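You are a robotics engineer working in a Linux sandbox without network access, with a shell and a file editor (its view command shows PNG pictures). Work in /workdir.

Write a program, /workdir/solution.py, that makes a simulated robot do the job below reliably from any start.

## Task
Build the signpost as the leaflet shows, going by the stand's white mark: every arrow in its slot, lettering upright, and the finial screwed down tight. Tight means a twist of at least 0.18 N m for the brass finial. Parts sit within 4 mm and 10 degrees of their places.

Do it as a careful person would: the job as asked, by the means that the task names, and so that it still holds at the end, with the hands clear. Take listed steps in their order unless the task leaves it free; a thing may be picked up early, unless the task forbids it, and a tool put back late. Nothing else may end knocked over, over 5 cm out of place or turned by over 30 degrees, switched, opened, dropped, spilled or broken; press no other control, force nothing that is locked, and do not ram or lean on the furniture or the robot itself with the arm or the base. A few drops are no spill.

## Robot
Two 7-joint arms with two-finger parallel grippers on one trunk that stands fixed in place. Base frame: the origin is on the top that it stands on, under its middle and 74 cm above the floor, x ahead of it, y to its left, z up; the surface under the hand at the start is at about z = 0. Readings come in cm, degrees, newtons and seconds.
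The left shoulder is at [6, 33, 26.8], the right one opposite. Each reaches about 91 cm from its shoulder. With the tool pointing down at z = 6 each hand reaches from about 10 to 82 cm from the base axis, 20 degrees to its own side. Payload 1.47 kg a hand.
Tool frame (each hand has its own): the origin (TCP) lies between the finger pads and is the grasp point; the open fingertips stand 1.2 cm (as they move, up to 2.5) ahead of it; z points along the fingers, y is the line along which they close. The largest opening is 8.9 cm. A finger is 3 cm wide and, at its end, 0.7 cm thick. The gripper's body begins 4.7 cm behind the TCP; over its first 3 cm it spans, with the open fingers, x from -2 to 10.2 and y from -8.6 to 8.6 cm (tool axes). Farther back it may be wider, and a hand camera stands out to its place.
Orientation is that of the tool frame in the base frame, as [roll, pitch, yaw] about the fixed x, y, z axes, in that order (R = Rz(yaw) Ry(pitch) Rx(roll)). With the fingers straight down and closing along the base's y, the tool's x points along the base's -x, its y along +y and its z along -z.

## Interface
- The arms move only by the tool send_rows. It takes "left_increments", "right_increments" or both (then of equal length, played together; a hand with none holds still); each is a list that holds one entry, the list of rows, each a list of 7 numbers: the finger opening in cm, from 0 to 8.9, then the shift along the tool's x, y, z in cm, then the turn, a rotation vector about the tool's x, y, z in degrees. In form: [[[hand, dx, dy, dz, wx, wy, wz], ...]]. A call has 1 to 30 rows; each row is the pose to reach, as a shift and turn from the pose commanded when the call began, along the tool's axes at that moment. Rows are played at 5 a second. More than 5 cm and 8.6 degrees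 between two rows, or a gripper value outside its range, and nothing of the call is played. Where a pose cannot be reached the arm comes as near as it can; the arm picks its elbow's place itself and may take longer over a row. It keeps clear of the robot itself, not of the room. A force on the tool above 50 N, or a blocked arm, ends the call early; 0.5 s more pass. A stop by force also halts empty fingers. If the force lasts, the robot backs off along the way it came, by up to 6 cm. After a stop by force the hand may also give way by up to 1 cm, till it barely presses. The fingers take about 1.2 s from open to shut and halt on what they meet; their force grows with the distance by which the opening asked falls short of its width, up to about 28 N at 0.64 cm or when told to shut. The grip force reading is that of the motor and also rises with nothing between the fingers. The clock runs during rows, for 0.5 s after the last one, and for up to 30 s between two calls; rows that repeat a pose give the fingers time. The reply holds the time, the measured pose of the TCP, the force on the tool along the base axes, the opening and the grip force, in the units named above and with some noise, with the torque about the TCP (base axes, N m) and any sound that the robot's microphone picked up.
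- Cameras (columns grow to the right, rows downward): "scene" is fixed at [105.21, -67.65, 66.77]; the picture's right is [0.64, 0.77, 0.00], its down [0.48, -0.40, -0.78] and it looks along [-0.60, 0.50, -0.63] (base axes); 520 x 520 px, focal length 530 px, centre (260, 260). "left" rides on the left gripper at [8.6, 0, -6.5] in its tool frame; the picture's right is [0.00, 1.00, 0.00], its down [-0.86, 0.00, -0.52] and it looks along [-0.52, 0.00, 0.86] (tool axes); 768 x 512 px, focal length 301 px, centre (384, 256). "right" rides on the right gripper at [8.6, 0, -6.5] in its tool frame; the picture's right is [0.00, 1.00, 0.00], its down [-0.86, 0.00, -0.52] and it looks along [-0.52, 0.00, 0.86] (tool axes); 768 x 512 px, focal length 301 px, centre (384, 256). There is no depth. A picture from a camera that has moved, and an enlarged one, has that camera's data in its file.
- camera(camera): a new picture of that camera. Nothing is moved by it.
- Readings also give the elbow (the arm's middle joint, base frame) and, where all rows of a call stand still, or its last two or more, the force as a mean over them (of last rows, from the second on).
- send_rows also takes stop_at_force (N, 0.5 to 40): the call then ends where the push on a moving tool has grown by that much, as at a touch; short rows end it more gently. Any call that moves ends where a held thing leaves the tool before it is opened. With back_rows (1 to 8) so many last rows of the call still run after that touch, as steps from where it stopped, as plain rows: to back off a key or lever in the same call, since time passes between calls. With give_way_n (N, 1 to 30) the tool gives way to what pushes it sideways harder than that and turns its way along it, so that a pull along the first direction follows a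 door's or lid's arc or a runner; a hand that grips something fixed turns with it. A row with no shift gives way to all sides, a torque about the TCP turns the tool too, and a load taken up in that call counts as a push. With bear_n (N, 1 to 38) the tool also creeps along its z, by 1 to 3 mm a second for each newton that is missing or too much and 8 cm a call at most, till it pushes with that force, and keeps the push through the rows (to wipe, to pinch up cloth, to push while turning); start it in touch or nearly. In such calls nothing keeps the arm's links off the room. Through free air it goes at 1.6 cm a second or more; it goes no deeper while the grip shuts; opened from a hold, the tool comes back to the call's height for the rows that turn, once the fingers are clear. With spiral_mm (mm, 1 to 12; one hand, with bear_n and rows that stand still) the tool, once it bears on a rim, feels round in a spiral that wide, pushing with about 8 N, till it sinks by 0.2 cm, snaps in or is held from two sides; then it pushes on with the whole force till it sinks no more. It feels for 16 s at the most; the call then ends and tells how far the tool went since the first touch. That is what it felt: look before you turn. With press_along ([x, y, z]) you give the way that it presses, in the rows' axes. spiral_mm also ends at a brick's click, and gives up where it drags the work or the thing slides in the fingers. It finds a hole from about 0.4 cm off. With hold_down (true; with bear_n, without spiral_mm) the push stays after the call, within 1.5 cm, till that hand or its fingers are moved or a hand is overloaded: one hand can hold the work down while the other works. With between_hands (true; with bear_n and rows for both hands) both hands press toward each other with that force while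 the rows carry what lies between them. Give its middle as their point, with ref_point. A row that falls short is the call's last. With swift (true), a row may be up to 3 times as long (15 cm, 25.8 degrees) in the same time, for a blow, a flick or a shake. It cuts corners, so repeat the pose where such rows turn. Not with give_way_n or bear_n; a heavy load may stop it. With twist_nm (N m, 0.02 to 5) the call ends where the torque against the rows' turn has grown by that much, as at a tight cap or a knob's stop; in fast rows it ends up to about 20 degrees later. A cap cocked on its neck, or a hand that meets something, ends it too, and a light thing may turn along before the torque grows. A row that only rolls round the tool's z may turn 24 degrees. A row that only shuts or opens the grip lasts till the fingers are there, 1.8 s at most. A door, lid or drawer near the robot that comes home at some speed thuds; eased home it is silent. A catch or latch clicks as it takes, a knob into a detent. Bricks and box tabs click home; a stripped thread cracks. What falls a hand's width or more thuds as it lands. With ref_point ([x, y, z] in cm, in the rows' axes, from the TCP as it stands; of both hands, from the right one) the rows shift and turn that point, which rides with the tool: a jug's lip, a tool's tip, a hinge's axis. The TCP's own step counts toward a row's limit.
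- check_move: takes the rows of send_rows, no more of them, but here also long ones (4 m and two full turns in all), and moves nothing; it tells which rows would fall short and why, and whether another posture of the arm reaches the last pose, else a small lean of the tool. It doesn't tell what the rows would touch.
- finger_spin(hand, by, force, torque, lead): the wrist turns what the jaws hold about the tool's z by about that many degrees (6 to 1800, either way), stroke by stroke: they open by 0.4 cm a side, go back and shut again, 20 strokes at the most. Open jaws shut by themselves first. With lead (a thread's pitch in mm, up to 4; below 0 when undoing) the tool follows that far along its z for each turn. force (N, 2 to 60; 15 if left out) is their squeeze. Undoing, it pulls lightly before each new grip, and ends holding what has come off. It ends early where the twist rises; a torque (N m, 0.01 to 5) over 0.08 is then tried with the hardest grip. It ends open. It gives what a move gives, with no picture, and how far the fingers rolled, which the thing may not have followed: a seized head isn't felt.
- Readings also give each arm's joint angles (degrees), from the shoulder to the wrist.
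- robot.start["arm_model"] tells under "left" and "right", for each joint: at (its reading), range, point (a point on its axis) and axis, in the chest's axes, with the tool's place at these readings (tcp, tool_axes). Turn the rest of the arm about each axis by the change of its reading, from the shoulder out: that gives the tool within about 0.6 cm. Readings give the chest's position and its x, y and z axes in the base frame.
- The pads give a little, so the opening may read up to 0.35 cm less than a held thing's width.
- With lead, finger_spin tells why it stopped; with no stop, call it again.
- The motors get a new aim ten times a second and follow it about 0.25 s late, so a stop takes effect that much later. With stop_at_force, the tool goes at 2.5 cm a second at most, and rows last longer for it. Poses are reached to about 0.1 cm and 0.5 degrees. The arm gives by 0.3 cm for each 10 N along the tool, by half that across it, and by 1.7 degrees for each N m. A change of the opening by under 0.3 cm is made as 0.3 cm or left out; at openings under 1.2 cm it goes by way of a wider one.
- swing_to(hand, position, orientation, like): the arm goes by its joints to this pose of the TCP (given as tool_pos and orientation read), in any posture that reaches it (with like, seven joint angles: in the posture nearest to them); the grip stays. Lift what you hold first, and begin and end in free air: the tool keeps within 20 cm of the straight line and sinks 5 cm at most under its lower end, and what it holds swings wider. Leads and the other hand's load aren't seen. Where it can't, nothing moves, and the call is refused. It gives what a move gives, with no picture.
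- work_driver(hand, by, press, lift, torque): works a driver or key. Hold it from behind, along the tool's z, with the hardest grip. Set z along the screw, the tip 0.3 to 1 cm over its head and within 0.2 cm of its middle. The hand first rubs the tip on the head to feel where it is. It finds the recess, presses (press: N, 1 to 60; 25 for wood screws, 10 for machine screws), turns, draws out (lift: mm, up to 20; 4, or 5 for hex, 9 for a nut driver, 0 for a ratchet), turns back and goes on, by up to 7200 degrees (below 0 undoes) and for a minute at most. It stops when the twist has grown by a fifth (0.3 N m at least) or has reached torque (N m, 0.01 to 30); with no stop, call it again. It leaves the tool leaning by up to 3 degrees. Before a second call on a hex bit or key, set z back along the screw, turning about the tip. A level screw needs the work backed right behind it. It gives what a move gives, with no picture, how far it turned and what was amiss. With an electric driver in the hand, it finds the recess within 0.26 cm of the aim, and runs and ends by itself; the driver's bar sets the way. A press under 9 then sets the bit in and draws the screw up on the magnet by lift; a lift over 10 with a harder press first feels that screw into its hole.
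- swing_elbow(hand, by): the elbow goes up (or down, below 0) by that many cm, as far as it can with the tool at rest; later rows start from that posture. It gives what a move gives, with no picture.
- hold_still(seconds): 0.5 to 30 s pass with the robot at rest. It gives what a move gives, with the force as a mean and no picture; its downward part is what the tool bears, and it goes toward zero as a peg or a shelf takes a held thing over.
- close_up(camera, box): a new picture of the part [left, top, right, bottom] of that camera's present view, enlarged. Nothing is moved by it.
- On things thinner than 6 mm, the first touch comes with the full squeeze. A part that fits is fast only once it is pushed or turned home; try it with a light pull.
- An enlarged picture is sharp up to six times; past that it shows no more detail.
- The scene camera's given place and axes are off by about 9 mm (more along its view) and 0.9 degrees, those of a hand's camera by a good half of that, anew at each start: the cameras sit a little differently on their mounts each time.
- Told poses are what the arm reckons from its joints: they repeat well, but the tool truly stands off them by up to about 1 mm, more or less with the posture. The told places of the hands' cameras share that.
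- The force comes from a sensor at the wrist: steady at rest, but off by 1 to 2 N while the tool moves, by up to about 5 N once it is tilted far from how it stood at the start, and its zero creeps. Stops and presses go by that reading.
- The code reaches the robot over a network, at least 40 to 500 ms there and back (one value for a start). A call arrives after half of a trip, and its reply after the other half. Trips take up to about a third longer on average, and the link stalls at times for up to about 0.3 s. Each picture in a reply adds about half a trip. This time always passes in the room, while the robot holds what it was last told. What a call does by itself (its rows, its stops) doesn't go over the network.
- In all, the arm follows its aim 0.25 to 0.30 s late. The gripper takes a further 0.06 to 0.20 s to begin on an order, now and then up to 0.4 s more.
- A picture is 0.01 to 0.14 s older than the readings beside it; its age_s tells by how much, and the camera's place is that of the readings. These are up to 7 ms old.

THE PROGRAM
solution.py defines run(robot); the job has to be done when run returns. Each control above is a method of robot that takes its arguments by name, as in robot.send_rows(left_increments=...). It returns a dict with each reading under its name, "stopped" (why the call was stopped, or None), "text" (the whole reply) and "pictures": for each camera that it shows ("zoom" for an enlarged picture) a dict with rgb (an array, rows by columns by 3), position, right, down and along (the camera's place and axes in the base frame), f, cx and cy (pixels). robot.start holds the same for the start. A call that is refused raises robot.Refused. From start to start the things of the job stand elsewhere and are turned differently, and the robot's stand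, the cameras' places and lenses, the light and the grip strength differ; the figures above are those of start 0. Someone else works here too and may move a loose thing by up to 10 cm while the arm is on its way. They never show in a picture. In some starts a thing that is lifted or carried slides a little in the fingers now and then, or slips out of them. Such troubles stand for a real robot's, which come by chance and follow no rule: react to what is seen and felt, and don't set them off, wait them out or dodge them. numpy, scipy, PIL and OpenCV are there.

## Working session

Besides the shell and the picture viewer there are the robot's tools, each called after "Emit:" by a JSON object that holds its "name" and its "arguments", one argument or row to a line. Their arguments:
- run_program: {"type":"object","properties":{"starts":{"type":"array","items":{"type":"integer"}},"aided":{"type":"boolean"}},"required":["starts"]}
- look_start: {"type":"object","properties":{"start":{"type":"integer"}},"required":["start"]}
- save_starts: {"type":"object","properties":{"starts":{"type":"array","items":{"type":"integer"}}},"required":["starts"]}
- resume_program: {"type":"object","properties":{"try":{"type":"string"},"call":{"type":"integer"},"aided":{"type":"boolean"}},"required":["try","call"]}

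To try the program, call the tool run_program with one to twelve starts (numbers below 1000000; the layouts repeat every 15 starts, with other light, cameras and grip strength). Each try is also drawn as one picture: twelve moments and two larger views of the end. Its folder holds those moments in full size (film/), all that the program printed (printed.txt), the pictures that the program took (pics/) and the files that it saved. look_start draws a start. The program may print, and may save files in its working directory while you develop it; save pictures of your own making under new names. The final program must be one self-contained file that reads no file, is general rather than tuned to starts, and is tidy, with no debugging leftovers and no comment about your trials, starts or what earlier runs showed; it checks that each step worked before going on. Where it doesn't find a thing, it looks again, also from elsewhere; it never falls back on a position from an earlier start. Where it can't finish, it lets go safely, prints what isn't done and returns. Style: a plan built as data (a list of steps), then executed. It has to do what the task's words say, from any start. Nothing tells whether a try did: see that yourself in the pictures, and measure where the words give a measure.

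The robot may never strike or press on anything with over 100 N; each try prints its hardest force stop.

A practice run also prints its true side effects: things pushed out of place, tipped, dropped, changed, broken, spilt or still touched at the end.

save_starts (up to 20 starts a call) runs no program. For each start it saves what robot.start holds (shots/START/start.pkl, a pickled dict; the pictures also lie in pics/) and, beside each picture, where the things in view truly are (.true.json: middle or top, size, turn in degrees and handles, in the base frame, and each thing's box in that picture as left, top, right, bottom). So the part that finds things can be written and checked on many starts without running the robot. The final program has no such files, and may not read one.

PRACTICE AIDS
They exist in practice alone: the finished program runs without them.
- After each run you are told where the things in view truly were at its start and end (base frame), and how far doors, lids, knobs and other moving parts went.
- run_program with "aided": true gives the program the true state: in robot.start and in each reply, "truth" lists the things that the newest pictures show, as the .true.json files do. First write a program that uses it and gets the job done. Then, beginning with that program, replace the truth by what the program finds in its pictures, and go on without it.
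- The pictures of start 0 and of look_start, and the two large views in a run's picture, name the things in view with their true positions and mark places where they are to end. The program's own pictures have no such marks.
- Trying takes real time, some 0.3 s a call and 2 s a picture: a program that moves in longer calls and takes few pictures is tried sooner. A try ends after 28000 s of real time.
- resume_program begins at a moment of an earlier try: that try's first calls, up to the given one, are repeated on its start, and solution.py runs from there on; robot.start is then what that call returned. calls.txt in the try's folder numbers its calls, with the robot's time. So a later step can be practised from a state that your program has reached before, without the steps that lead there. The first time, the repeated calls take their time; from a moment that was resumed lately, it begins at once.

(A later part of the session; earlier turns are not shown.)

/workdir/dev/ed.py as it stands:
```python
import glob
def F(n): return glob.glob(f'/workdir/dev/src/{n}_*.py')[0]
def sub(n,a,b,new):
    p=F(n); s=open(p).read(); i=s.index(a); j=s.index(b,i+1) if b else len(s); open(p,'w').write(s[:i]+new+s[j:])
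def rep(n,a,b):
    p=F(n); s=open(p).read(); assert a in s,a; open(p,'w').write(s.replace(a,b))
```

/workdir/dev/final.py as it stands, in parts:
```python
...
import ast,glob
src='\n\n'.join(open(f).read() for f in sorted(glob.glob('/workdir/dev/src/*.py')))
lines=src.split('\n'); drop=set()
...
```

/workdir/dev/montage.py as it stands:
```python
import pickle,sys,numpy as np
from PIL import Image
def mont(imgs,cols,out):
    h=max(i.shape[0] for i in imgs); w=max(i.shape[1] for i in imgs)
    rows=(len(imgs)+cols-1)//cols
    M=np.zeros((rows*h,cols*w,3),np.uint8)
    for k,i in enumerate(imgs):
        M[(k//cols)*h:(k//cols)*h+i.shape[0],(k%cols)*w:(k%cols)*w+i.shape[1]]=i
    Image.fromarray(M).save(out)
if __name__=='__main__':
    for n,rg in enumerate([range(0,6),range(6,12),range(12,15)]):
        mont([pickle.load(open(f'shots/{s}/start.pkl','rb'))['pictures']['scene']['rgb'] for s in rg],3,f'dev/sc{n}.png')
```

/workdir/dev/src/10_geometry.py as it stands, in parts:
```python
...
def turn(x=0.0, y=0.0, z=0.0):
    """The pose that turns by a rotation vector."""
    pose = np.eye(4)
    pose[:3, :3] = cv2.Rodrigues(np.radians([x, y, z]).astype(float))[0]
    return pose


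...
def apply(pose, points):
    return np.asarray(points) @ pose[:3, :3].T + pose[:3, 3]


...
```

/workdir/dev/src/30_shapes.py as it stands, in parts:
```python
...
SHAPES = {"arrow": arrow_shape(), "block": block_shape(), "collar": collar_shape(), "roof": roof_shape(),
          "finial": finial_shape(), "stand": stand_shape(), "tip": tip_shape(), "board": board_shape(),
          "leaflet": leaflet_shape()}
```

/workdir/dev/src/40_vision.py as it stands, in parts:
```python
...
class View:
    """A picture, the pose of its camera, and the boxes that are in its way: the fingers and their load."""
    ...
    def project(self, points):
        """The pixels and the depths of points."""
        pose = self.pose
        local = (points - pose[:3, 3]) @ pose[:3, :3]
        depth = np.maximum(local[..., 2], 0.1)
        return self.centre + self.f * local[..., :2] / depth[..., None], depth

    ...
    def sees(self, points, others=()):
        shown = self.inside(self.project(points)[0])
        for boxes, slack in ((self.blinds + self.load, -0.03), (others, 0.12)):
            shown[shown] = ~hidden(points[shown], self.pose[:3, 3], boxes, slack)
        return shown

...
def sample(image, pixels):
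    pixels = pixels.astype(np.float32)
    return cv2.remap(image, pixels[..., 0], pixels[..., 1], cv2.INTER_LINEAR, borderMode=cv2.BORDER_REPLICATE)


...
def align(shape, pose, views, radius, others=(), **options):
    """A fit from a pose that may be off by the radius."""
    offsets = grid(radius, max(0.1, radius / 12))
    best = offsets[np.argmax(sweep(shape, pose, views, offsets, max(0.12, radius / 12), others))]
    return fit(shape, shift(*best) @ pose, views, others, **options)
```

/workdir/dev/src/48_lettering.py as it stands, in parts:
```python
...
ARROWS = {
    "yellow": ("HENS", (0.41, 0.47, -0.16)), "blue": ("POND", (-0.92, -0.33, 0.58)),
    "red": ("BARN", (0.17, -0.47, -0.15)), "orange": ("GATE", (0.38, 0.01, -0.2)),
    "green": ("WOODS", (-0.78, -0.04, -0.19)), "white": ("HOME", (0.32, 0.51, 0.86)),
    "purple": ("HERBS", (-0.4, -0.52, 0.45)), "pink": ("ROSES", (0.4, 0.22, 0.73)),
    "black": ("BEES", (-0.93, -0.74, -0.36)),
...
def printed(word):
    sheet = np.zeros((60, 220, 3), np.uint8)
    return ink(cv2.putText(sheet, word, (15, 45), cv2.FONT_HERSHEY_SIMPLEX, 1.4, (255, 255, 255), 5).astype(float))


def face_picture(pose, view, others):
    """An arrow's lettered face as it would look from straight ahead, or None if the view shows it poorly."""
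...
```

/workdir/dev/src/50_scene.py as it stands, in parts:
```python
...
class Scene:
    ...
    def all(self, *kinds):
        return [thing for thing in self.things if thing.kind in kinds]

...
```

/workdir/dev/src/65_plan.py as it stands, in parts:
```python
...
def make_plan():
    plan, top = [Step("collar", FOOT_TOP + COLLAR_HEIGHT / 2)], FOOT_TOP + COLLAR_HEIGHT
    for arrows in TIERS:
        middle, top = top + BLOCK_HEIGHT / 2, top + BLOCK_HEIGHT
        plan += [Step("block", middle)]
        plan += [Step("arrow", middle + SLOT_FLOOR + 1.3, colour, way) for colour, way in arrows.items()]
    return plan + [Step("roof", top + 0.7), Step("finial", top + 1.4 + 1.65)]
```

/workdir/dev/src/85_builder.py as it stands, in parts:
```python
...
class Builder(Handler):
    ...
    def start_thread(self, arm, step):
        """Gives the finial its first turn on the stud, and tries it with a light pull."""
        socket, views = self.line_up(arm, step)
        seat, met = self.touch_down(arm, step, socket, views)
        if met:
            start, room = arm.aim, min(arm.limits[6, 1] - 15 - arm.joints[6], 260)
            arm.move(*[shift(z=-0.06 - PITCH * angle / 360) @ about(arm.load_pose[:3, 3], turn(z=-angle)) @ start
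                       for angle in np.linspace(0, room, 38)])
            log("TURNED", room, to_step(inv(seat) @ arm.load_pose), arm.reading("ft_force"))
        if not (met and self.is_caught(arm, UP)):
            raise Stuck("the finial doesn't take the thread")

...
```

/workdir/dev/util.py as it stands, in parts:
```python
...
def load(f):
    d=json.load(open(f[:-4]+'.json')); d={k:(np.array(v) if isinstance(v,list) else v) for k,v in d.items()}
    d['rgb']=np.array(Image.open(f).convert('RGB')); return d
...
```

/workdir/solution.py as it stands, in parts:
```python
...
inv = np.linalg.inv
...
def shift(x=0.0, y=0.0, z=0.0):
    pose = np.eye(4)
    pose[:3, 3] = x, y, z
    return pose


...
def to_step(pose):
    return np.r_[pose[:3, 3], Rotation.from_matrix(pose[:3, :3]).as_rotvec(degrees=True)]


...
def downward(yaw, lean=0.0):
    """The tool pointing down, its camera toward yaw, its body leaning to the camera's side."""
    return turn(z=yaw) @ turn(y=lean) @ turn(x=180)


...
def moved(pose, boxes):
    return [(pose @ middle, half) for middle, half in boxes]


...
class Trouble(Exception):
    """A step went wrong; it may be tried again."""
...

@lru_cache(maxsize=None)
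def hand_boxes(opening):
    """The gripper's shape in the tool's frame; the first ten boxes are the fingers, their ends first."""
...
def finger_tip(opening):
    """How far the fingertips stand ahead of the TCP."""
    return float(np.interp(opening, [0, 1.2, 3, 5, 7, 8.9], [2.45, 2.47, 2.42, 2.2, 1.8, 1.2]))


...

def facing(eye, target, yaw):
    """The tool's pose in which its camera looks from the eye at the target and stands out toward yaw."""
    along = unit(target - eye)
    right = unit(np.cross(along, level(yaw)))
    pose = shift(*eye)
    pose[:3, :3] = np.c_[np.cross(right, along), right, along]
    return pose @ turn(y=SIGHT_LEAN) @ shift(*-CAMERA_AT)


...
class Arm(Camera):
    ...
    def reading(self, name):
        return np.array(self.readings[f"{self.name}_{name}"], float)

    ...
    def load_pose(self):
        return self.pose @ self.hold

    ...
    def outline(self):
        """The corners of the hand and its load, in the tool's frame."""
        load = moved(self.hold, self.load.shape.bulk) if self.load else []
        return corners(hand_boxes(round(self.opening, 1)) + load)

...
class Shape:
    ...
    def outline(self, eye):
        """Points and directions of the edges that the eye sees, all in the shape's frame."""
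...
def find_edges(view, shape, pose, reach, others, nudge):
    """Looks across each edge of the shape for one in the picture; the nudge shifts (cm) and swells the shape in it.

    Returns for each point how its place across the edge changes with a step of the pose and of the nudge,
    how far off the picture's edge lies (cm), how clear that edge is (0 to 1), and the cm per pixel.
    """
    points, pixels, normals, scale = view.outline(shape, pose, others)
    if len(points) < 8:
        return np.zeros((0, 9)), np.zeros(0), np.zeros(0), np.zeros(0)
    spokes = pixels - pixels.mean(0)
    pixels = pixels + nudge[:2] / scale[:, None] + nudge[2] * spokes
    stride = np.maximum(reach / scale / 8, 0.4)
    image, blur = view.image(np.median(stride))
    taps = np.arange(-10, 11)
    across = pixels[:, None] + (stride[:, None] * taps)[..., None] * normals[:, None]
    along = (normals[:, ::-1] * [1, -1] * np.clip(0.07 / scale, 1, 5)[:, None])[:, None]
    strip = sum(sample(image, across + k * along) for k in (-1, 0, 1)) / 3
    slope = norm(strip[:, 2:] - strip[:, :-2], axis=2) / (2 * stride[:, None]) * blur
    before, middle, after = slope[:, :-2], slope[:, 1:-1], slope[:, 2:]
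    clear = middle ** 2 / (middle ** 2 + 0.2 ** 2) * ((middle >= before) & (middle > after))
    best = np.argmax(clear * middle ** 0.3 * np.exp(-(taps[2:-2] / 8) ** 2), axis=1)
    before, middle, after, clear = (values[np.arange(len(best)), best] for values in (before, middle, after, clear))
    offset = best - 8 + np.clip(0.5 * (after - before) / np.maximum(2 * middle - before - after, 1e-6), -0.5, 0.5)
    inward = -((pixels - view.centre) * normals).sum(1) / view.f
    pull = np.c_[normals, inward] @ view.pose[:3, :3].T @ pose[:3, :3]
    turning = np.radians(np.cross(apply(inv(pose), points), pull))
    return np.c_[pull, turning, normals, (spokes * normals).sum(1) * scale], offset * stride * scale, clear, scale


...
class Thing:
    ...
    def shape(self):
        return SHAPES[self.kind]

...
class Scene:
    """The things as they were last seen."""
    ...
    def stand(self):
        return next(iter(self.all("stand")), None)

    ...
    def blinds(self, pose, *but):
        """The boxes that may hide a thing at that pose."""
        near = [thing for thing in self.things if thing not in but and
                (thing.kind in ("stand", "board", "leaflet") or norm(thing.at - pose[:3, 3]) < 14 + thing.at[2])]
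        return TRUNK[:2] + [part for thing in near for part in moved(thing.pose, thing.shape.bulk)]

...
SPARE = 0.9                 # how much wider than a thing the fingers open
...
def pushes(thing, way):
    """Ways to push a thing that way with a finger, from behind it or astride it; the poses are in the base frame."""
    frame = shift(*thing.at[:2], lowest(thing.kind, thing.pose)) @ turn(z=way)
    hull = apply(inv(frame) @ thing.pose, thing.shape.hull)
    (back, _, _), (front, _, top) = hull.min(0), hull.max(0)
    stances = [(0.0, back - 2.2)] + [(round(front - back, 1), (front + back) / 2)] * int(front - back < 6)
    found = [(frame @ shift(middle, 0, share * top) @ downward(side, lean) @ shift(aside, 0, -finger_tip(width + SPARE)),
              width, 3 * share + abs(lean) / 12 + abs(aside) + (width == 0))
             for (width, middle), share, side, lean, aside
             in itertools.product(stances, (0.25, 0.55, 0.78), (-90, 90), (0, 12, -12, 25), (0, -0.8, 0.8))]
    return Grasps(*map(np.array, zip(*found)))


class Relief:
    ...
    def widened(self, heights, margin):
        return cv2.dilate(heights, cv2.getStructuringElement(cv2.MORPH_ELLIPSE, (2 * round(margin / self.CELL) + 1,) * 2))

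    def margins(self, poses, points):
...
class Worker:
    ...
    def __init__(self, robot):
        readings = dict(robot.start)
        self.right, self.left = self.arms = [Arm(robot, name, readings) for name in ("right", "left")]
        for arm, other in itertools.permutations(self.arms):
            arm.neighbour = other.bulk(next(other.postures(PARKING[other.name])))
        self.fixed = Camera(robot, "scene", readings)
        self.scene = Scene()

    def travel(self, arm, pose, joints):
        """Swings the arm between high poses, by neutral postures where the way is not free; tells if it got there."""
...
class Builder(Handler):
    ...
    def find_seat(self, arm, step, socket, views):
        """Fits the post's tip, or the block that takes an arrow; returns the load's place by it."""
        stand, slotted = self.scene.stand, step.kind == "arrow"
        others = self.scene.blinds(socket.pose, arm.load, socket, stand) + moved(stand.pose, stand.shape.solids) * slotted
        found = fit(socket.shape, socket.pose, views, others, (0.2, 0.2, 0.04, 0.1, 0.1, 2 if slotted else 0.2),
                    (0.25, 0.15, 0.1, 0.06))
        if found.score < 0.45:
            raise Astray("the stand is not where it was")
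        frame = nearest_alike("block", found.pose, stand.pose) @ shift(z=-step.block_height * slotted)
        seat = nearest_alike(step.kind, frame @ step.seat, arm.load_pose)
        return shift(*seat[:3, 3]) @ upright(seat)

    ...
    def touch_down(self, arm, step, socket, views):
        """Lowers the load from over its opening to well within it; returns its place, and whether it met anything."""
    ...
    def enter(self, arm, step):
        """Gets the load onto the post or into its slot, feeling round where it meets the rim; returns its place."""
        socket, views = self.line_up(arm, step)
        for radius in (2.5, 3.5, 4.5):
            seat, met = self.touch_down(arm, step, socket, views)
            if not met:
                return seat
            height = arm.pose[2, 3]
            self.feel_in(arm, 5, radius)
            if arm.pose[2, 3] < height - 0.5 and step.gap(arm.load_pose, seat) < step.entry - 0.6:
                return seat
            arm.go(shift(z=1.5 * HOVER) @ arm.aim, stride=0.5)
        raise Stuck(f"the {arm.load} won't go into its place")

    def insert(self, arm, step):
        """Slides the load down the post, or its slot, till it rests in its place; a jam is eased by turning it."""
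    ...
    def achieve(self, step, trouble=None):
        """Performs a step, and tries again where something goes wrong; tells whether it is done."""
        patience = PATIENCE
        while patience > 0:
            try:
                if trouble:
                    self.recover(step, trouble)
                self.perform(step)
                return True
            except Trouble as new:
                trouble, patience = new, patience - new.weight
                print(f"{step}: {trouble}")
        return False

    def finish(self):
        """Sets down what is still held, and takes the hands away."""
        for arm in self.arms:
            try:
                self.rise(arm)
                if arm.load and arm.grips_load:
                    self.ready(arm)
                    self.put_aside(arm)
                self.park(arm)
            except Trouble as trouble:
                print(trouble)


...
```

```bash
cd /workdir; cat > /tmp/e.py <<'EOF'
import sys; sys.path.insert(0,'/workdir/dev')
from ed import *
sub(20,'@lru_cache(maxsize=None)\ndef hand_points','def facing','')
rep(40,'''        points, pixels, normals, scale = view.outline(shape, pose, others)
        if len(points) < 12:''','''        points, _, normals, _ = view.outline(shape, pose, others)
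        if len(points) < 12:''')
rep(60,'''    found = [(frame @ shift(middle, 0, share * top) @ downward(side, lean) @ shift(aside, 0, -finger_tip(width + SPARE)),
              width, 3 * share + abs(lean) / 12 + abs(aside) + (width == 0))
             for (width, middle), share, side, lean, aside
             in itertools.product(stances, (0.25, 0.55, 0.78), (-90, 90), (0, 12, -12, 25), (0, -0.8, 0.8))]
''','''    found = []
    for (width, middle), share, side, lean, aside in itertools.product(
            stances, (0.25, 0.55, 0.78), (-90, 90), (0, 12, -12, 25), (0, -0.8, 0.8)):
        tips = frame @ shift(middle, 0, share * top) @ downward(side, lean)
        cost = 3 * share + abs(lean) / 12 + abs(aside) + (width == 0)
        found.append((tips @ shift(aside, 0, -finger_tip(width + SPARE)), width, cost))
''')
rep(60,'''        return cv2.dilate(heights, cv2.getStructuringElement(cv2.MORPH_ELLIPSE, (2 * round(margin / self.CELL) + 1,) * 2))
''','''        size = 2 * round(margin / self.CELL) + 1
        return cv2.dilate(heights, cv2.getStructuringElement(cv2.MORPH_ELLIPSE, (size, size)))
''')
rep(85,'''        others = self.scene.blinds(socket.pose, arm.load, socket, stand) + moved(stand.pose, stand.shape.solids) * slotted
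''','''        others = self.scene.blinds(socket.pose, arm.load, socket, stand)
        others += moved(stand.pose, stand.shape.solids) if slotted else []
''')
rep(85,'''        seat, met = self.touch_down(arm, step, socket, views)
        if met:
            start, room''','''        _, met = self.touch_down(arm, step, socket, views)
        if met:
            start, room''')
rep(85,'log("TURNED", room, to_step(inv(seat) @ arm.load_pose), arm.reading("ft_force"))','log("TURNED", room, arm.load_pose[:3, 3], arm.reading("ft_force"))')
EOF
python3 /tmp/e.py; python3 dev/final.py; python3 -c "
import ast;ast.parse(open('/workdir/solution.py').read())"; cp solution.py dev/final_v1.py
```

```text
2358 lines
```

```bash
cd /workdir; cat > /tmp/e.py <<'EOF'
import sys; sys.path.insert(0,'/workdir/dev')
from ed import *
rep(70,'''        self.scene = Scene()
''','''        self.scene = Scene()
        self.mishaps = (Trouble, robot.Refused)
''')
rep(85,'''            except Trouble as new:
                trouble, patience = new, patience - new.weight
''','''            except self.mishaps as new:
                trouble, patience = new, patience - getattr(new, "weight", Trouble.weight)
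''')
rep(85,'''            except Trouble as trouble:
                print(trouble)''','''            except self.mishaps as trouble:
                print(trouble)''')
EOF
python3 /tmp/e.py; python3 dev/final.py; cp solution.py dev/final_v1.py
```

```text
2359 lines
```

Emit:
{"name": "run_program", "arguments": {
  "starts": [100,101,102,103,104,105]
}}

```text
start 100: the program ran to its end; ended at 1732 s after 734 calls; force stops 0; side effects: none; picture: runs/032_start100/film.png
truly, at the start (base frame, cm): signpost stand middle [43.2, -11.3, 11.6], turned 91.0 degrees; post collar middle [62.2, -21.2, 3.7], turned 135.0 degrees; slotted block middle [55.9, -27.6, 3.4], turned 139.0 degrees; slotted block middle [38.6, 7.2, 3.4], turned 126.0 degrees; slotted block middle [49.5, -33.9, 3.4], turned 132.0 degrees; slotted block middle [30.3, -0.1, 3.4], turned 135.0 degrees; arrow sign middle [24.3, 11.4, 3.0], turned 135.0 degrees; arrow sign middle [68.1, -32.3, 3.0], turned 135.0 degrees; arrow sign middle [13.5, 8.4, 3.0], turned -38.0 degrees; arrow sign middle [60.7, -39.6, 3.0], turned 135.0 degrees; arrow sign middle [28.8, 11.9, 3.0], turned 127.0 degrees; arrow sign middle [78.2, -28.7, 2.6], turned -89.0 degrees; arrow sign middle [57.1, -43.3, 3.0], turned 135.0 degrees; arrow sign middle [20.1, 8.1, 3.0], turned -31.0 degrees; arrow sign middle [64.4, -35.9, 3.0], turned 135.0 degrees; post roof middle [18.0, -11.9, 1.6], turned -79.0 degrees
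truly, at the end (base frame, cm): signpost stand middle [43.4, -11.5, 11.6], turned 89.0 degrees; post collar middle [43.4, -11.4, 5.4], turned 89.0 degrees; slotted block middle [43.4, -11.4, 15.9], turned 89.0 degrees; slotted block middle [43.4, -11.4, 12.5], turned 89.0 degrees; slotted block middle [43.4, -11.5, 19.3], turned -3.0 degrees; slotted block middle [43.4, -11.4, 9.1], turned 89.0 degrees; arrow sign middle [43.5, -5.1, 9.2], turned 89.0 degrees; arrow sign middle [43.3, -17.8, 9.2], turned -91.0 degrees; arrow sign middle [49.7, -11.6, 9.2], turned -1.0 degrees; arrow sign middle [37.1, -11.3, 12.6], turned 179.0 degrees; arrow sign middle [43.3, -17.8, 12.6], turned -91.0 degrees; arrow sign middle [43.6, -5.1, 16.0], turned 89.0 degrees; arrow sign middle [49.8, -11.6, 16.0], turned -1.0 degrees; arrow sign middle [43.1, -17.8, 19.4], turned -93.0 degrees; arrow sign middle [43.7, -5.2, 19.4], turned 87.0 degrees; post roof middle [43.4, -11.4, 21.7], turned -38.0 degrees
blue arrow at 9.3 cm: the right arm was stopped: stopped in row 10 (right hand): the held thing left the tool; the commanded pose is now the measured one
the finial bears a twist of 0.33 N m

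start 101: the program ran to its end; ended at 1879 s after 759 calls; force stops 0; side effects: none; picture: runs/032_start101/film.png
truly, at the start (base frame, cm): signpost stand middle [44.6, -11.0, 11.6], turned 130.0 degrees; post collar middle [67.1, -26.7, 3.7], turned 56.0 degrees; slotted block middle [55.1, -27.3, 3.4], turned 139.0 degrees; slotted block middle [34.6, 6.4, 3.4], turned 130.0 degrees; slotted block middle [48.7, -33.7, 3.4], turned 132.0 degrees; slotted block middle [28.3, 0.0, 3.4], turned 141.0 degrees; arrow sign middle [67.2, -32.1, 3.0], turned 135.0 degrees; arrow sign middle [16.4, 4.6, 3.0], turned 135.0 degrees; arrow sign middle [59.9, -39.4, 3.0], turned 135.0 degrees; arrow sign middle [78.9, -30.3, 0.6], turned -90.0 degrees; arrow sign middle [55.0, -41.4, 3.0], turned 134.0 degrees; arrow sign middle [63.6, -35.8, 3.0], turned 135.0 degrees; post roof middle [21.9, -6.4, 2.4], turned 135.0 degrees; brass finial middle [9.5, 5.6, 3.0], turned 49.0 degrees; leaflet middle [35.6, -54.1, 13.3], turned 134.0 degrees; arrow board middle [60.0, -32.3, 0.9], turned 135.0 degrees
truly, at the end (base frame, cm): signpost stand middle [44.7, -11.0, 11.6], turned 130.0 degrees; post collar middle [44.7, -11.0, 5.4], turned -140.0 degrees; slotted block middle [44.7, -11.0, 9.1], turned 40.0 degrees; slotted block middle [44.7, -11.0, 15.9], turned 130.0 degrees; slotted block middle [44.7, -11.0, 19.3], turned -140.0 degrees; slotted block middle [44.7, -11.0, 12.5], turned -51.0 degrees; arrow sign middle [40.6, -6.1, 9.2], turned 130.0 degrees; arrow sign middle [48.7, -15.8, 9.2], turned -50.0 degrees; arrow sign middle [49.5, -6.9, 9.2], turned 40.0 degrees; arrow sign middle [39.8, -15.0, 12.6], turned -141.0 degrees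; arrow sign middle [48.7, -15.9, 12.6], turned -51.0 degrees; arrow sign middle [40.6, -6.1, 16.0], turned 130.0 degrees; arrow sign middle [49.5, -6.9, 16.0], turned 40.0 degrees; arrow sign middle [48.7, -15.9, 19.4], turned -50.0 degrees; arrow sign middle [40.6, -6.1, 19.4], turned 130.0 degrees; post roof middle [44.7, -11.0, 21.7], turned -35.0 degrees
red arrow at 9.3 cm: the finial is not where it was
block at 19.3 cm: the fingers missed the block
the finial bears a twist of 0.32 N m

start 102: the program ran to its end; ended at 1850 s after 843 calls; force stops 0; side effects: none; picture: runs/032_start102/film.png
truly, at the start (base frame, cm): signpost stand middle [44.7, -11.4, 11.6], turned 105.0 degrees; post collar middle [61.2, -23.5, 3.7], turned 123.0 degrees; slotted block middle [56.0, -27.5, 3.4], turned 136.0 degrees; slotted block middle [38.0, 5.9, 3.4], turned -169.0 degrees; slotted block middle [49.4, -33.5, 3.4], turned 129.0 degrees; slotted block middle [28.3, 0.0, 3.4], turned 141.0 degrees; arrow sign middle [22.1, 13.4, 3.0], turned 135.0 degrees; arrow sign middle [68.0, -32.7, 3.0], turned 132.0 degrees; arrow sign middle [16.5, 4.6, 3.0], turned 135.0 degrees; arrow sign middle [59.6, -37.2, 3.0], turned 131.0 degrees; arrow sign middle [27.5, 15.7, 3.0], turned 135.0 degrees; arrow sign middle [73.4, -26.9, 3.0], turned -179.0 degrees; arrow sign middle [54.8, -42.3, 3.0], turned -23.0 degrees; arrow sign middle [20.1, 8.3, 3.0], turned 135.0 degrees; arrow sign middle [64.2, -36.2, 3.0], turned 132.0 degrees; post roof middle [21.9, -6.4, 2.4], turned 135.0 degrees
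truly, at the end (base frame, cm): signpost stand middle [44.7, -11.4, 11.6], turned 104.0 degrees; post collar middle [44.7, -11.4, 5.4], turned 104.0 degrees; slotted block middle [44.8, -11.4, 12.5], turned 14.0 degrees; slotted block middle [44.7, -11.4, 9.1], turned -166.0 degrees; slotted block middle [44.7, -11.5, 19.3], turned 105.0 degrees; slotted block middle [44.7, -11.5, 15.9], turned 105.0 degrees; arrow sign middle [43.2, -5.3, 9.2], turned 104.0 degrees; arrow sign middle [46.3, -17.6, 9.2], turned -76.0 degrees; arrow sign middle [50.9, -9.9, 9.2], turned 14.0 degrees; arrow sign middle [38.6, -13.0, 12.6], turned -166.0 degrees; arrow sign middle [46.3, -17.6, 12.6], turned -76.0 degrees; arrow sign middle [43.1, -5.3, 16.0], turned 105.0 degrees; arrow sign middle [50.9, -9.9, 16.0], turned 15.0 degrees; arrow sign middle [46.5, -17.6, 19.4], turned -75.0 degrees; arrow sign middle [43.1, -5.4, 19.4], turned 105.0 degrees; post roof middle [44.7, -11.5, 21.7], turned -44.0 degrees
collar at 5.4 cm: the fingers missed the collar
block at 12.5 cm: the right arm was stopped: stopped in row 6 (right hand): the held thing left the tool; the commanded pose is now the measured one
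block at 12.5 cm: the right arm was stopped: stopped in row 12 (right hand): the held thing left the tool; the commanded pose is now the measured one
the finial bears a twist of 0.30 N m

start 103: the program ran to its end; ended at 1524 s after 703 calls; force stops 0; side effects: none; picture: runs/032_start103/film.png
truly, at the start (base frame, cm): signpost stand middle [46.6, -12.6, 11.6], turned -54.0 degrees; post collar middle [62.2, -21.2, 3.7], turned 135.0 degrees; slotted block middle [59.1, -27.6, 3.4], turned -83.0 degrees; slotted block middle [37.0, 7.6, 3.4], turned 100.0 degrees; slotted block middle [49.5, -33.9, 3.4], turned 132.0 degrees; slotted block middle [29.7, -1.5, 3.4], turned -95.0 degrees; arrow sign middle [23.8, 12.0, 3.0], turned 135.0 degrees; arrow sign middle [68.1, -32.3, 3.0], turned 135.0 degrees; arrow sign middle [10.5, 6.9, 3.0], turned -145.0 degrees; arrow sign middle [60.7, -39.6, 3.0], turned 135.0 degrees; arrow sign middle [25.1, 18.3, 3.0], turned 150.0 degrees; arrow sign middle [76.8, -33.8, 2.6], turned 97.0 degrees; arrow sign middle [59.0, -47.2, 3.0], turned 103.0 degrees; arrow sign middle [20.1, 8.3, 3.0], turned 135.0 degrees; arrow sign middle [64.4, -35.9, 3.0], turned 135.0 degrees; post roof middle [21.9, -6.4, 2.4], turned 135.0 degrees
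truly, at the end (base frame, cm): signpost stand middle [46.6, -12.6, 11.6], turned -54.0 degrees; post collar middle [46.6, -12.6, 5.4], turned 36.0 degrees; slotted block middle [46.6, -12.6, 9.1], turned -54.0 degrees; slotted block middle [46.6, -12.7, 19.3], turned 36.0 degrees; slotted block middle [46.6, -12.6, 15.9], turned -54.0 degrees; slotted block middle [46.6, -12.7, 12.5], turned -52.0 degrees; arrow sign middle [50.3, -17.8, 9.2], turned -54.0 degrees; arrow sign middle [42.9, -7.5, 9.2], turned 126.0 degrees; arrow sign middle [41.5, -16.3, 9.2], turned -144.0 degrees; arrow sign middle [51.6, -8.8, 12.6], turned 38.0 degrees; arrow sign middle [42.7, -7.6, 12.6], turned 128.0 degrees; arrow sign middle [50.3, -17.8, 16.0], turned -54.0 degrees; arrow sign middle [41.4, -16.3, 16.0], turned -144.0 degrees; arrow sign middle [42.8, -7.6, 19.4], turned 126.0 degrees; arrow sign middle [50.3, -17.8, 19.4], turned -54.0 degrees; post roof middle [46.6, -12.6, 21.7], turned 36.0 degrees
orange arrow at 12.7 cm: the right arm can't get to [24. 19.  6.]
finial at 24.0 cm: the fingers missed the finial
the finial bears a twist of 0.29 N m

start 104: the program ran to its end; ended at 1584 s after 721 calls; force stops 0; side effects: none; picture: runs/032_start104/film.png
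truly, at the start (base frame, cm): signpost stand middle [47.4, -11.3, 11.6], turned -60.0 degrees; post collar middle [62.2, -21.2, 3.7], turned 135.0 degrees; slotted block middle [55.9, -26.6, 3.4], turned -55.0 degrees; slotted block middle [36.8, 5.8, 3.4], turned -35.0 degrees; slotted block middle [49.5, -33.9, 3.4], turned 132.0 degrees; slotted block middle [28.3, 0.0, 3.4], turned 141.0 degrees; arrow sign middle [23.8, 12.0, 3.0], turned 135.0 degrees; arrow sign middle [70.1, -33.3, 3.0], turned -32.0 degrees; arrow sign middle [16.4, 4.6, 3.0], turned 135.0 degrees; arrow sign middle [60.7, -39.6, 3.0], turned 135.0 degrees; arrow sign middle [78.4, -29.5, 2.7], turned -156.0 degrees; arrow sign middle [57.1, -43.3, 3.0], turned 135.0 degrees; arrow sign middle [20.1, 8.3, 3.0], turned 135.0 degrees; arrow sign middle [64.4, -35.9, 3.0], turned 135.0 degrees; post roof middle [21.4, -9.0, 2.4], turned 138.0 degrees; brass finial middle [10.4, 2.9, 3.0], turned -76.0 degrees
truly, at the end (base frame, cm): signpost stand middle [47.3, -11.3, 11.6], turned -59.0 degrees; post collar middle [47.3, -11.3, 5.4], turned 31.0 degrees; slotted block middle [47.3, -11.3, 9.1], turned 31.0 degrees; slotted block middle [47.3, -11.3, 12.5], turned -59.0 degrees; slotted block middle [47.3, -11.3, 19.3], turned -59.0 degrees; slotted block middle [47.3, -11.3, 15.9], turned 120.0 degrees; arrow sign middle [50.5, -16.7, 9.2], turned -59.0 degrees; arrow sign middle [44.0, -5.9, 9.2], turned 121.0 degrees; arrow sign middle [41.9, -14.5, 9.2], turned -149.0 degrees; arrow sign middle [52.8, -8.0, 12.6], turned 31.0 degrees; arrow sign middle [44.1, -5.8, 12.6], turned 121.0 degrees; arrow sign middle [50.5, -16.8, 16.0], turned -60.0 degrees; arrow sign middle [41.9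, -14.5, 16.0], turned -150.0 degrees; arrow sign middle [44.1, -5.8, 19.4], turned 121.0 degrees; arrow sign middle [50.5, -16.7, 19.4], turned -59.0 degrees; post roof middle [47.3, -11.2, 21.7], turned -102.0 degrees
block at 19.3 cm: the right arm was stopped: stopped in row 11 (right hand): the held thing left the tool; the commanded pose is now the measured one
the finial bears a twist of 0.32 N m

start 105: the program ran to its end; ended at 1669 s after 696 calls; force stops 0; side effects: none; picture: runs/032_start105/film.png
truly, at the start (base frame, cm): signpost stand middle [49.0, -13.3, 11.6], turned -118.0 degrees; post collar middle [62.4, -22.4, 3.7], turned 120.0 degrees; slotted block middle [57.7, -26.8, 3.4], turned -122.0 degrees; slotted block middle [37.9, 8.2, 3.4], turned 3.0 degrees; slotted block middle [49.5, -33.9, 3.4], turned 132.0 degrees; slotted block middle [29.3, -1.0, 3.4], turned 36.0 degrees; arrow sign middle [23.6, 11.8, 3.0], turned 133.0 degrees; arrow sign middle [68.1, -32.3, 3.0], turned 135.0 degrees; arrow sign middle [16.0, 4.7, 3.0], turned 133.0 degrees; arrow sign middle [60.7, -39.6, 3.0], turned 135.0 degrees; arrow sign middle [29.3, 13.8, 3.0], turned 111.0 degrees; arrow sign middle [77.9, -26.5, 0.6], turned 161.0 degrees; arrow sign middle [57.1, -43.3, 3.0], turned 135.0 degrees; arrow sign middle [19.8, 8.3, 3.0], turned 133.0 degrees; arrow sign middle [64.4, -35.9, 3.0], turned 135.0 degrees; post roof middle [19.7, -10.3, 2.4], turned 6.0 degrees
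truly, at the end (base frame, cm): signpost stand middle [49.0, -13.3, 11.6], turned -118.0 degrees; post collar middle [49.0, -13.4, 5.4], turned -118.0 degrees; slotted block middle [49.1, -13.4, 9.1], turned 152.0 degrees; slotted block middle [49.0, -13.3, 19.3], turned -28.0 degrees; slotted block middle [49.0, -13.4, 12.5], turned -29.0 degrees; slotted block middle [49.0, -13.4, 15.9], turned 62.0 degrees; arrow sign middle [46.1, -19.0, 9.2], turned -118.0 degrees; arrow sign middle [52.0, -7.8, 9.2], turned 62.0 degrees; arrow sign middle [43.5, -10.4, 9.2], turned 152.0 degrees; arrow sign middle [54.6, -16.5, 12.6], turned -29.0 degrees; arrow sign middle [52.2, -7.8, 12.6], turned 61.0 degrees; arrow sign middle [46.1, -19.0, 16.0], turned -118.0 degrees; arrow sign middle [43.4, -10.4, 16.0], turned 152.0 degrees; arrow sign middle [52.0, -7.8, 19.4], turned 62.0 degrees; arrow sign middle [46.1, -18.9, 19.4], turned -118.0 degrees; post roof middle [49.1, -13.3, 21.7], turned -171.0 degrees
the finial bears a twist of 0.28 N m
```

```bash
cd /workdir; ls runs/032_start100 runs/032_start100/film; ls runs/032_start100/pics | wc -l; python3 -c "
from PIL import Image; print(Image.open('runs/032_start100/film.png').size)"; df -h /workdir | tail -1
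```

```text
runs/032_start100:
calls.txt
film
film.png
pics
printed.txt
solution.py

runs/032_start100/film:
00_0s.png
01_40s.png
02_108s.png
03_158s.png
04_262s.png
05_371s.png
06_585s.png
07_820s.png
08_1027s.png
09_1208s.png
10_1491s.png
11_1732s.png
492
(1280, 1000)
/dev/vda        252G  5.7G   76G   7% /
```

View /workdir/runs/032_start100/film.png

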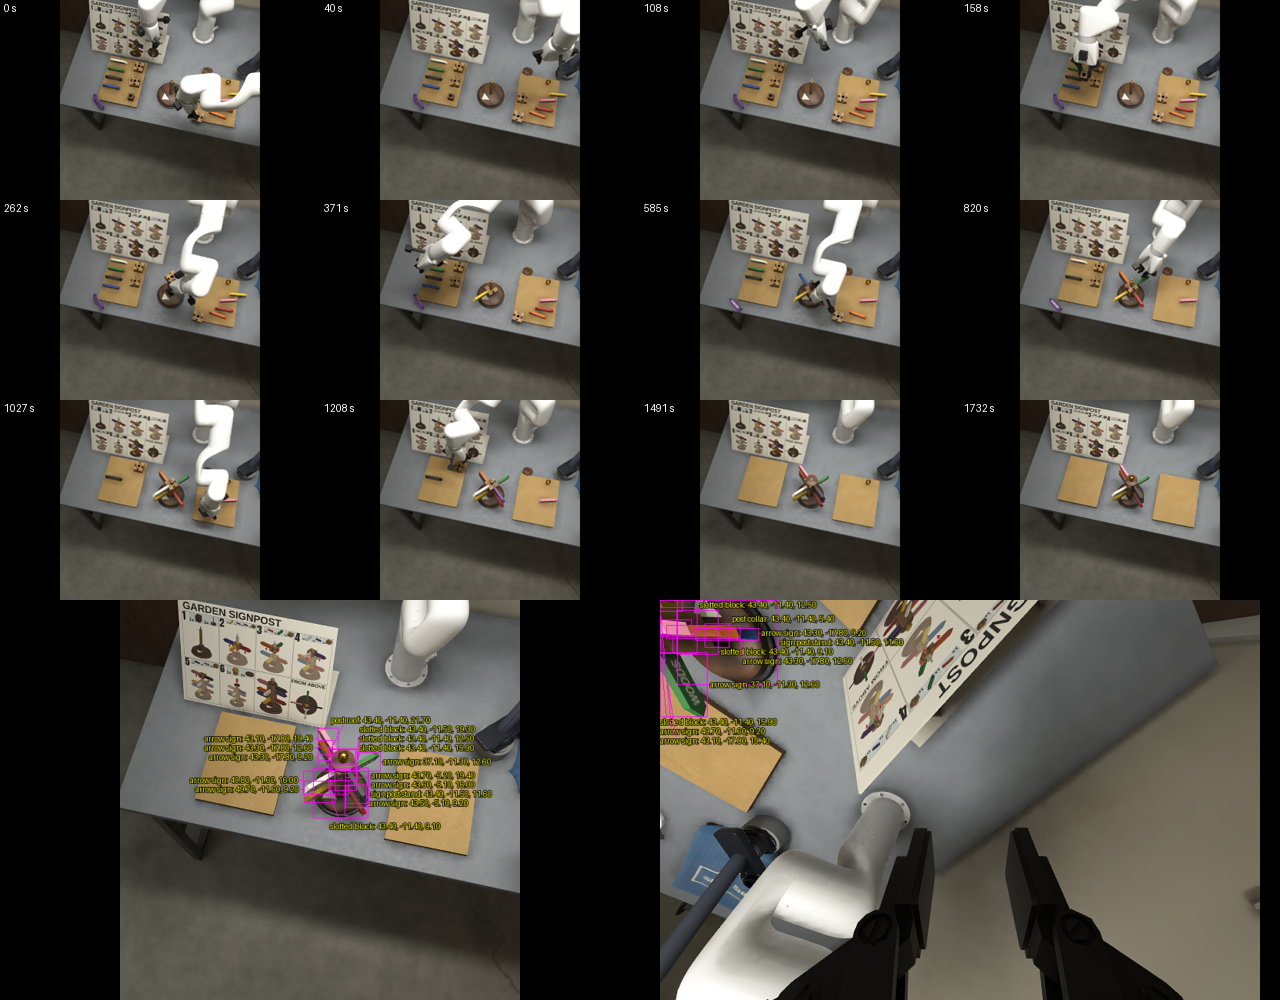

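```bash
cd /workdir; ls runs/032_start100/pics | tail -8; cat runs/032_start100/pics/$(ls runs/032_start100/pics | grep json | tail -1); echo; tail -5 runs/032_start100/calls.txt; cat dev/m.py; cat dev/scn.py | head -20
```

```text
764_zoom.json
764_zoom.png
766_zoom.json
766_zoom.png
769_zoom.json
769_zoom.png
794_zoom.json
794_zoom.png
{"position": [49.86, -16.93, 40.9], "right": [-0.6483, -0.7613, 0.0044], "down": [-0.6523, 0.5585, 0.5124], "along": [-0.3925, 0.3293, -0.8587], "f": 864.7, "cx": 361.0, "cy": 322.2, "age_s": 0.028}
730 1722.4 s send_rows
731 1723.8 s send_rows
732 1727.9 s send_rows
733 1728.5 s close_up
734 1731.7 s swing_to
#!/usr/bin/env python3
"""m.py cols scale files... -> dev/a.png"""
import sys,numpy as np,cv2
sys.path.insert(0,'/workdir/dev')
from montage import *
cols=int(sys.argv[1]); sc=float(sys.argv[2]); ims=[]
for f in sys.argv[3:]:
    a=np.array(Image.open(f).convert('RGB'))
    if sc!=1: a=cv2.resize(a,None,fx=sc,fy=sc,interpolation=cv2.INTER_AREA if sc<1 else cv2.INTER_CUBIC)
    cv2.putText(a,f.split('/')[-1][:-4],(4,14),0,.5,(0,255,255),1)
    ims.append(a)
mont(ims,cols,'/workdir/dev/a.png')
"""load saved scenes: scene(L) -> Builder"""
import sys; sys.path.insert(0,'/workdir/dev'); sys.path.insert(0,'/workdir')
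from util import *
import solution
from solution import *
import __main__
for k in ('Scene','Thing'): setattr(__main__,k,getattr(solution,k))
np.set_printoptions(suppress=True,linewidth=200,precision=1)
class R: pass
def builder(L,path=None):
    r=R(); r.start=pickle.load(open(f"/workdir/shots/{L%15}/start.pkl",'rb')); w=Builder(r)
    d=pickle.load(open(path or f'/workdir/dev/scenes/L{L}.pkl','rb'))
    w.scene.things=[Thing(**t) for t in d['things']]
    for a,m in zip(w.arms,d['mounts']): a.mount=m
    return w
```

```bash
cd /workdir; cat > dev/faces.py <<'EOF'
"""faces.py run:x,y,yaw ...  -> dev/a.png : each mounted arrow's face, rectified (world up = picture up)"""
import sys,glob,json,importlib.util
import numpy as np,cv2
from PIL import Image
sp=importlib.util.spec_from_file_location('S','/workdir/dev/final_v1.py'); S=importlib.util.module_from_spec(sp); sys.modules['S']=S; sp.loader.exec_module(S)
class C: mount=None
rows=[]
for arg in sys.argv[1:]:
    run,p=arg.split(':'); x,y,yaw=map(float,p.split(',')); stand=S.shift(x,y,0)@S.turn(z=yaw-90)
    files=sorted(glob.glob(f'/workdir/runs/{run}/pics/*.json'),key=lambda f:int(f.split('/')[-1].split('_')[0])); metas=[json.load(open(f)) for f in files]
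    plan=S.make_plan(); row=[]
    for k,step in enumerate(plan):
        if step.kind!='arrow': continue
        pose=stand@step.seat; others=[b for s in plan[:k] for b in S.moved(stand@s.seat,S.SHAPES[s.kind].bulk)]; cands=[]
        for n,(f,m) in enumerate(zip(files,metas)):
            if n<len(files)*k/24: continue
            m=dict(m,rgb=np.zeros((512,768,3),np.uint8) if 'zoom' not in f else np.zeros((*Image.open(f[:-4]+'png').size[::-1],3),np.uint8)); v=S.View(m,C)
            sight=S.apply(S.inv(pose),v.pose[:3,3]); side=np.sign(sight[1]); res=v.f*abs(sight[1])/(sight@sight)
            pts=S.apply(pose,[(a,.6*side,b) for a in(-3.5,0,3.3) for b in(-1,1)])
            if res>6 and v.sees(pts,others).all(): cands.append((n,res,f))
        best=(0,np.zeros((64,200,3),np.uint8),'')
        for n,res,f in sorted(cands,reverse=True)[:45]:
            v=S.View(dict(metas[n],rgb=np.array(Image.open(f[:-4]+'png').convert('RGB'))),C)
            fit=S.align(S.SHAPES['arrow'],pose,[v],2.0,others,slack=(.5,.5,.5,.5,.5,1.5))
            if fit.score<.5: continue
            pic=S.face_picture(fit.pose,v,[])
            if pic is None: continue
            ink=S.ink(pic); c=max(np.sum(i*S.printed(w)) for w,_ in S.ARROWS.values() for i in(ink,ink[::-1,::-1]))
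            if c>best[0]:
                side=np.sign(S.apply(S.inv(fit.pose),v.pose[:3,3])[1]); al,up=np.meshgrid(-side*np.linspace(-5,5,200),np.linspace(1.6,-1.6,64))
                best=(c,S.sample(v.rgb,v.project(S.apply(fit.pose,np.stack([al,0*up+.6*side,up],-1)))[0]),f.split('/')[-1][:3])
                if c>.62: break
        im=np.uint8(255*(best[1]/255.)**.7); im=cv2.resize(im,(150,48),interpolation=cv2.INTER_AREA); im=np.pad(im,((14,2),(1,1),(0,0)))
        cv2.putText(im,f'{run[-3:]} {step.colour} {best[2]}',(2,11),0,.38,(255,255,0),1); row.append(im)
    rows.append(np.hstack(row))
Image.fromarray(np.vstack(rows)).save('/workdir/dev/a.png'); print('ok')
EOF
time python3 dev/faces.py 032_start100:43.4,-11.4,89 032_start101:44.7,-11,130 032_start102:44.7,-11.4,104 032_start103:46.6,-12.6,-54 032_start104:47.3,-11.3,-59 032_start105:49,-13.3,-118
```

```text
ok
real	0m15.116s
user	0m13.565s
sys	0m1.800s
```

View /workdir/dev/a.png

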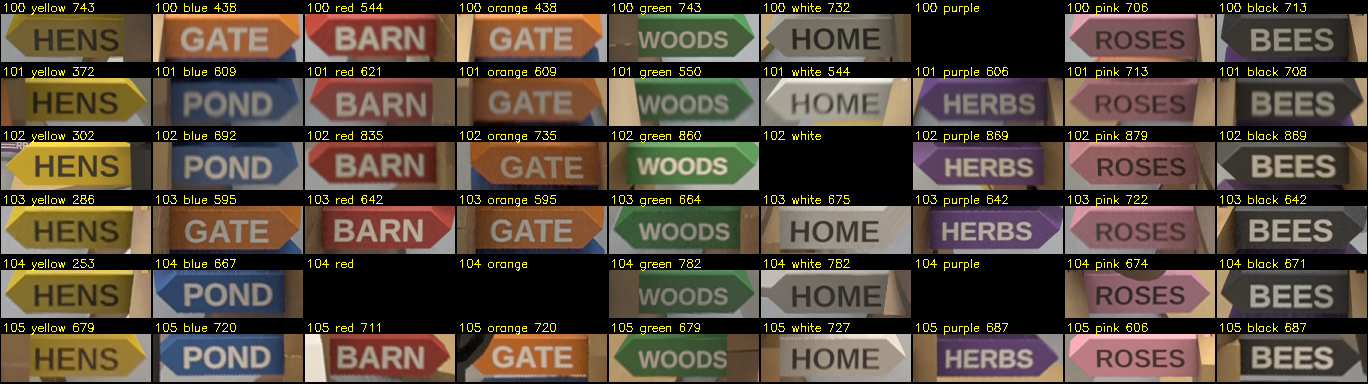

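```bash
cd /workdir; python3 - <<'EOF'
p='dev/faces.py'; s=open(p).read()
s=s.replace("if res>6 and v.sees(pts,others).all()","if res>3 and v.sees(pts,others).mean()>.6")
s=s.replace("sorted(cands,reverse=True)[:45]","sorted(cands,reverse=True)")
s=s.replace("n<len(files)*k/24","n<len(files)*k/30")
s=s.replace("""            pic=S.face_picture(fit.pose,v,[])
            if pic is None: continue
""","""            side=np.sign(S.apply(S.inv(fit.pose),v.pose[:3,3])[1]); al,up=np.meshgrid(-.1-side*np.linspace(-3.4,3.4,136),np.linspace(1,-1,40))
            pic=S.sample(v.rgb,v.project(S.apply(fit.pose,np.stack([al,0*up+.6*side,up],-1)))[0]).astype(float)
            if abs(fit.pose[2,3]-pose[2,3])>1.2 or step.colour=='blue' and np.median(pic[...,2])<np.median(pic[...,0]): continue
""")
s=s.replace("if fit.score<.5: continue","if fit.score<.4: continue")
open(p,'w').write(s)
EOF
time python3 dev/faces.py 032_start100:43.4,-11.4,89 032_start102:44.7,-11.4,104 032_start103:46.6,-12.6,-54 032_start104:47.3,-11.3,-59
```

```text
ok
real	0m24.199s
user	0m23.333s
sys	0m3.013s
```

View /workdir/dev/a.png

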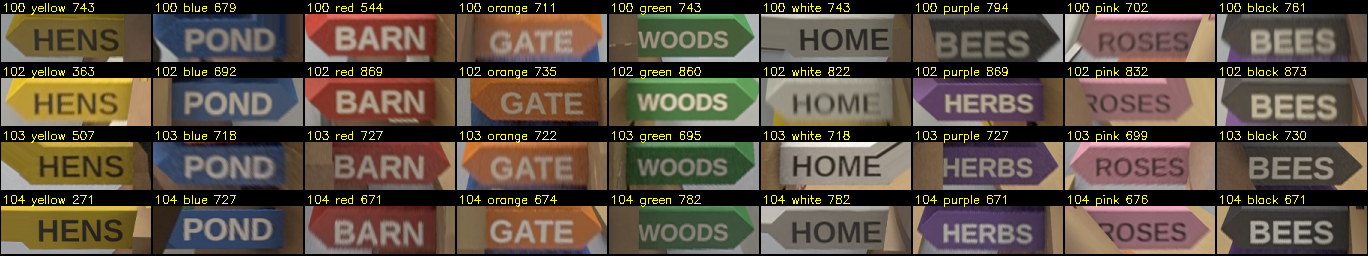

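```bash
cd /workdir; python3 - <<'EOF'
p='dev/faces.py'; s=open(p).read()
s=s.replace("step.colour=='blue' and np.median(pic[...,2])<np.median(pic[...,0])","step.colour in('blue','purple') and np.median(pic[...,2])<1.2*np.median(pic[...,step.colour=='purple' and 1 or 0])")
open(p,'w').write(s)
EOF
python3 dev/faces.py 032_start100:43.4,-11.4,89; cp dev/a.png dev/b.png; cmp solution.py dev/final_v1.py && echo same
```

```text
ok
same
```

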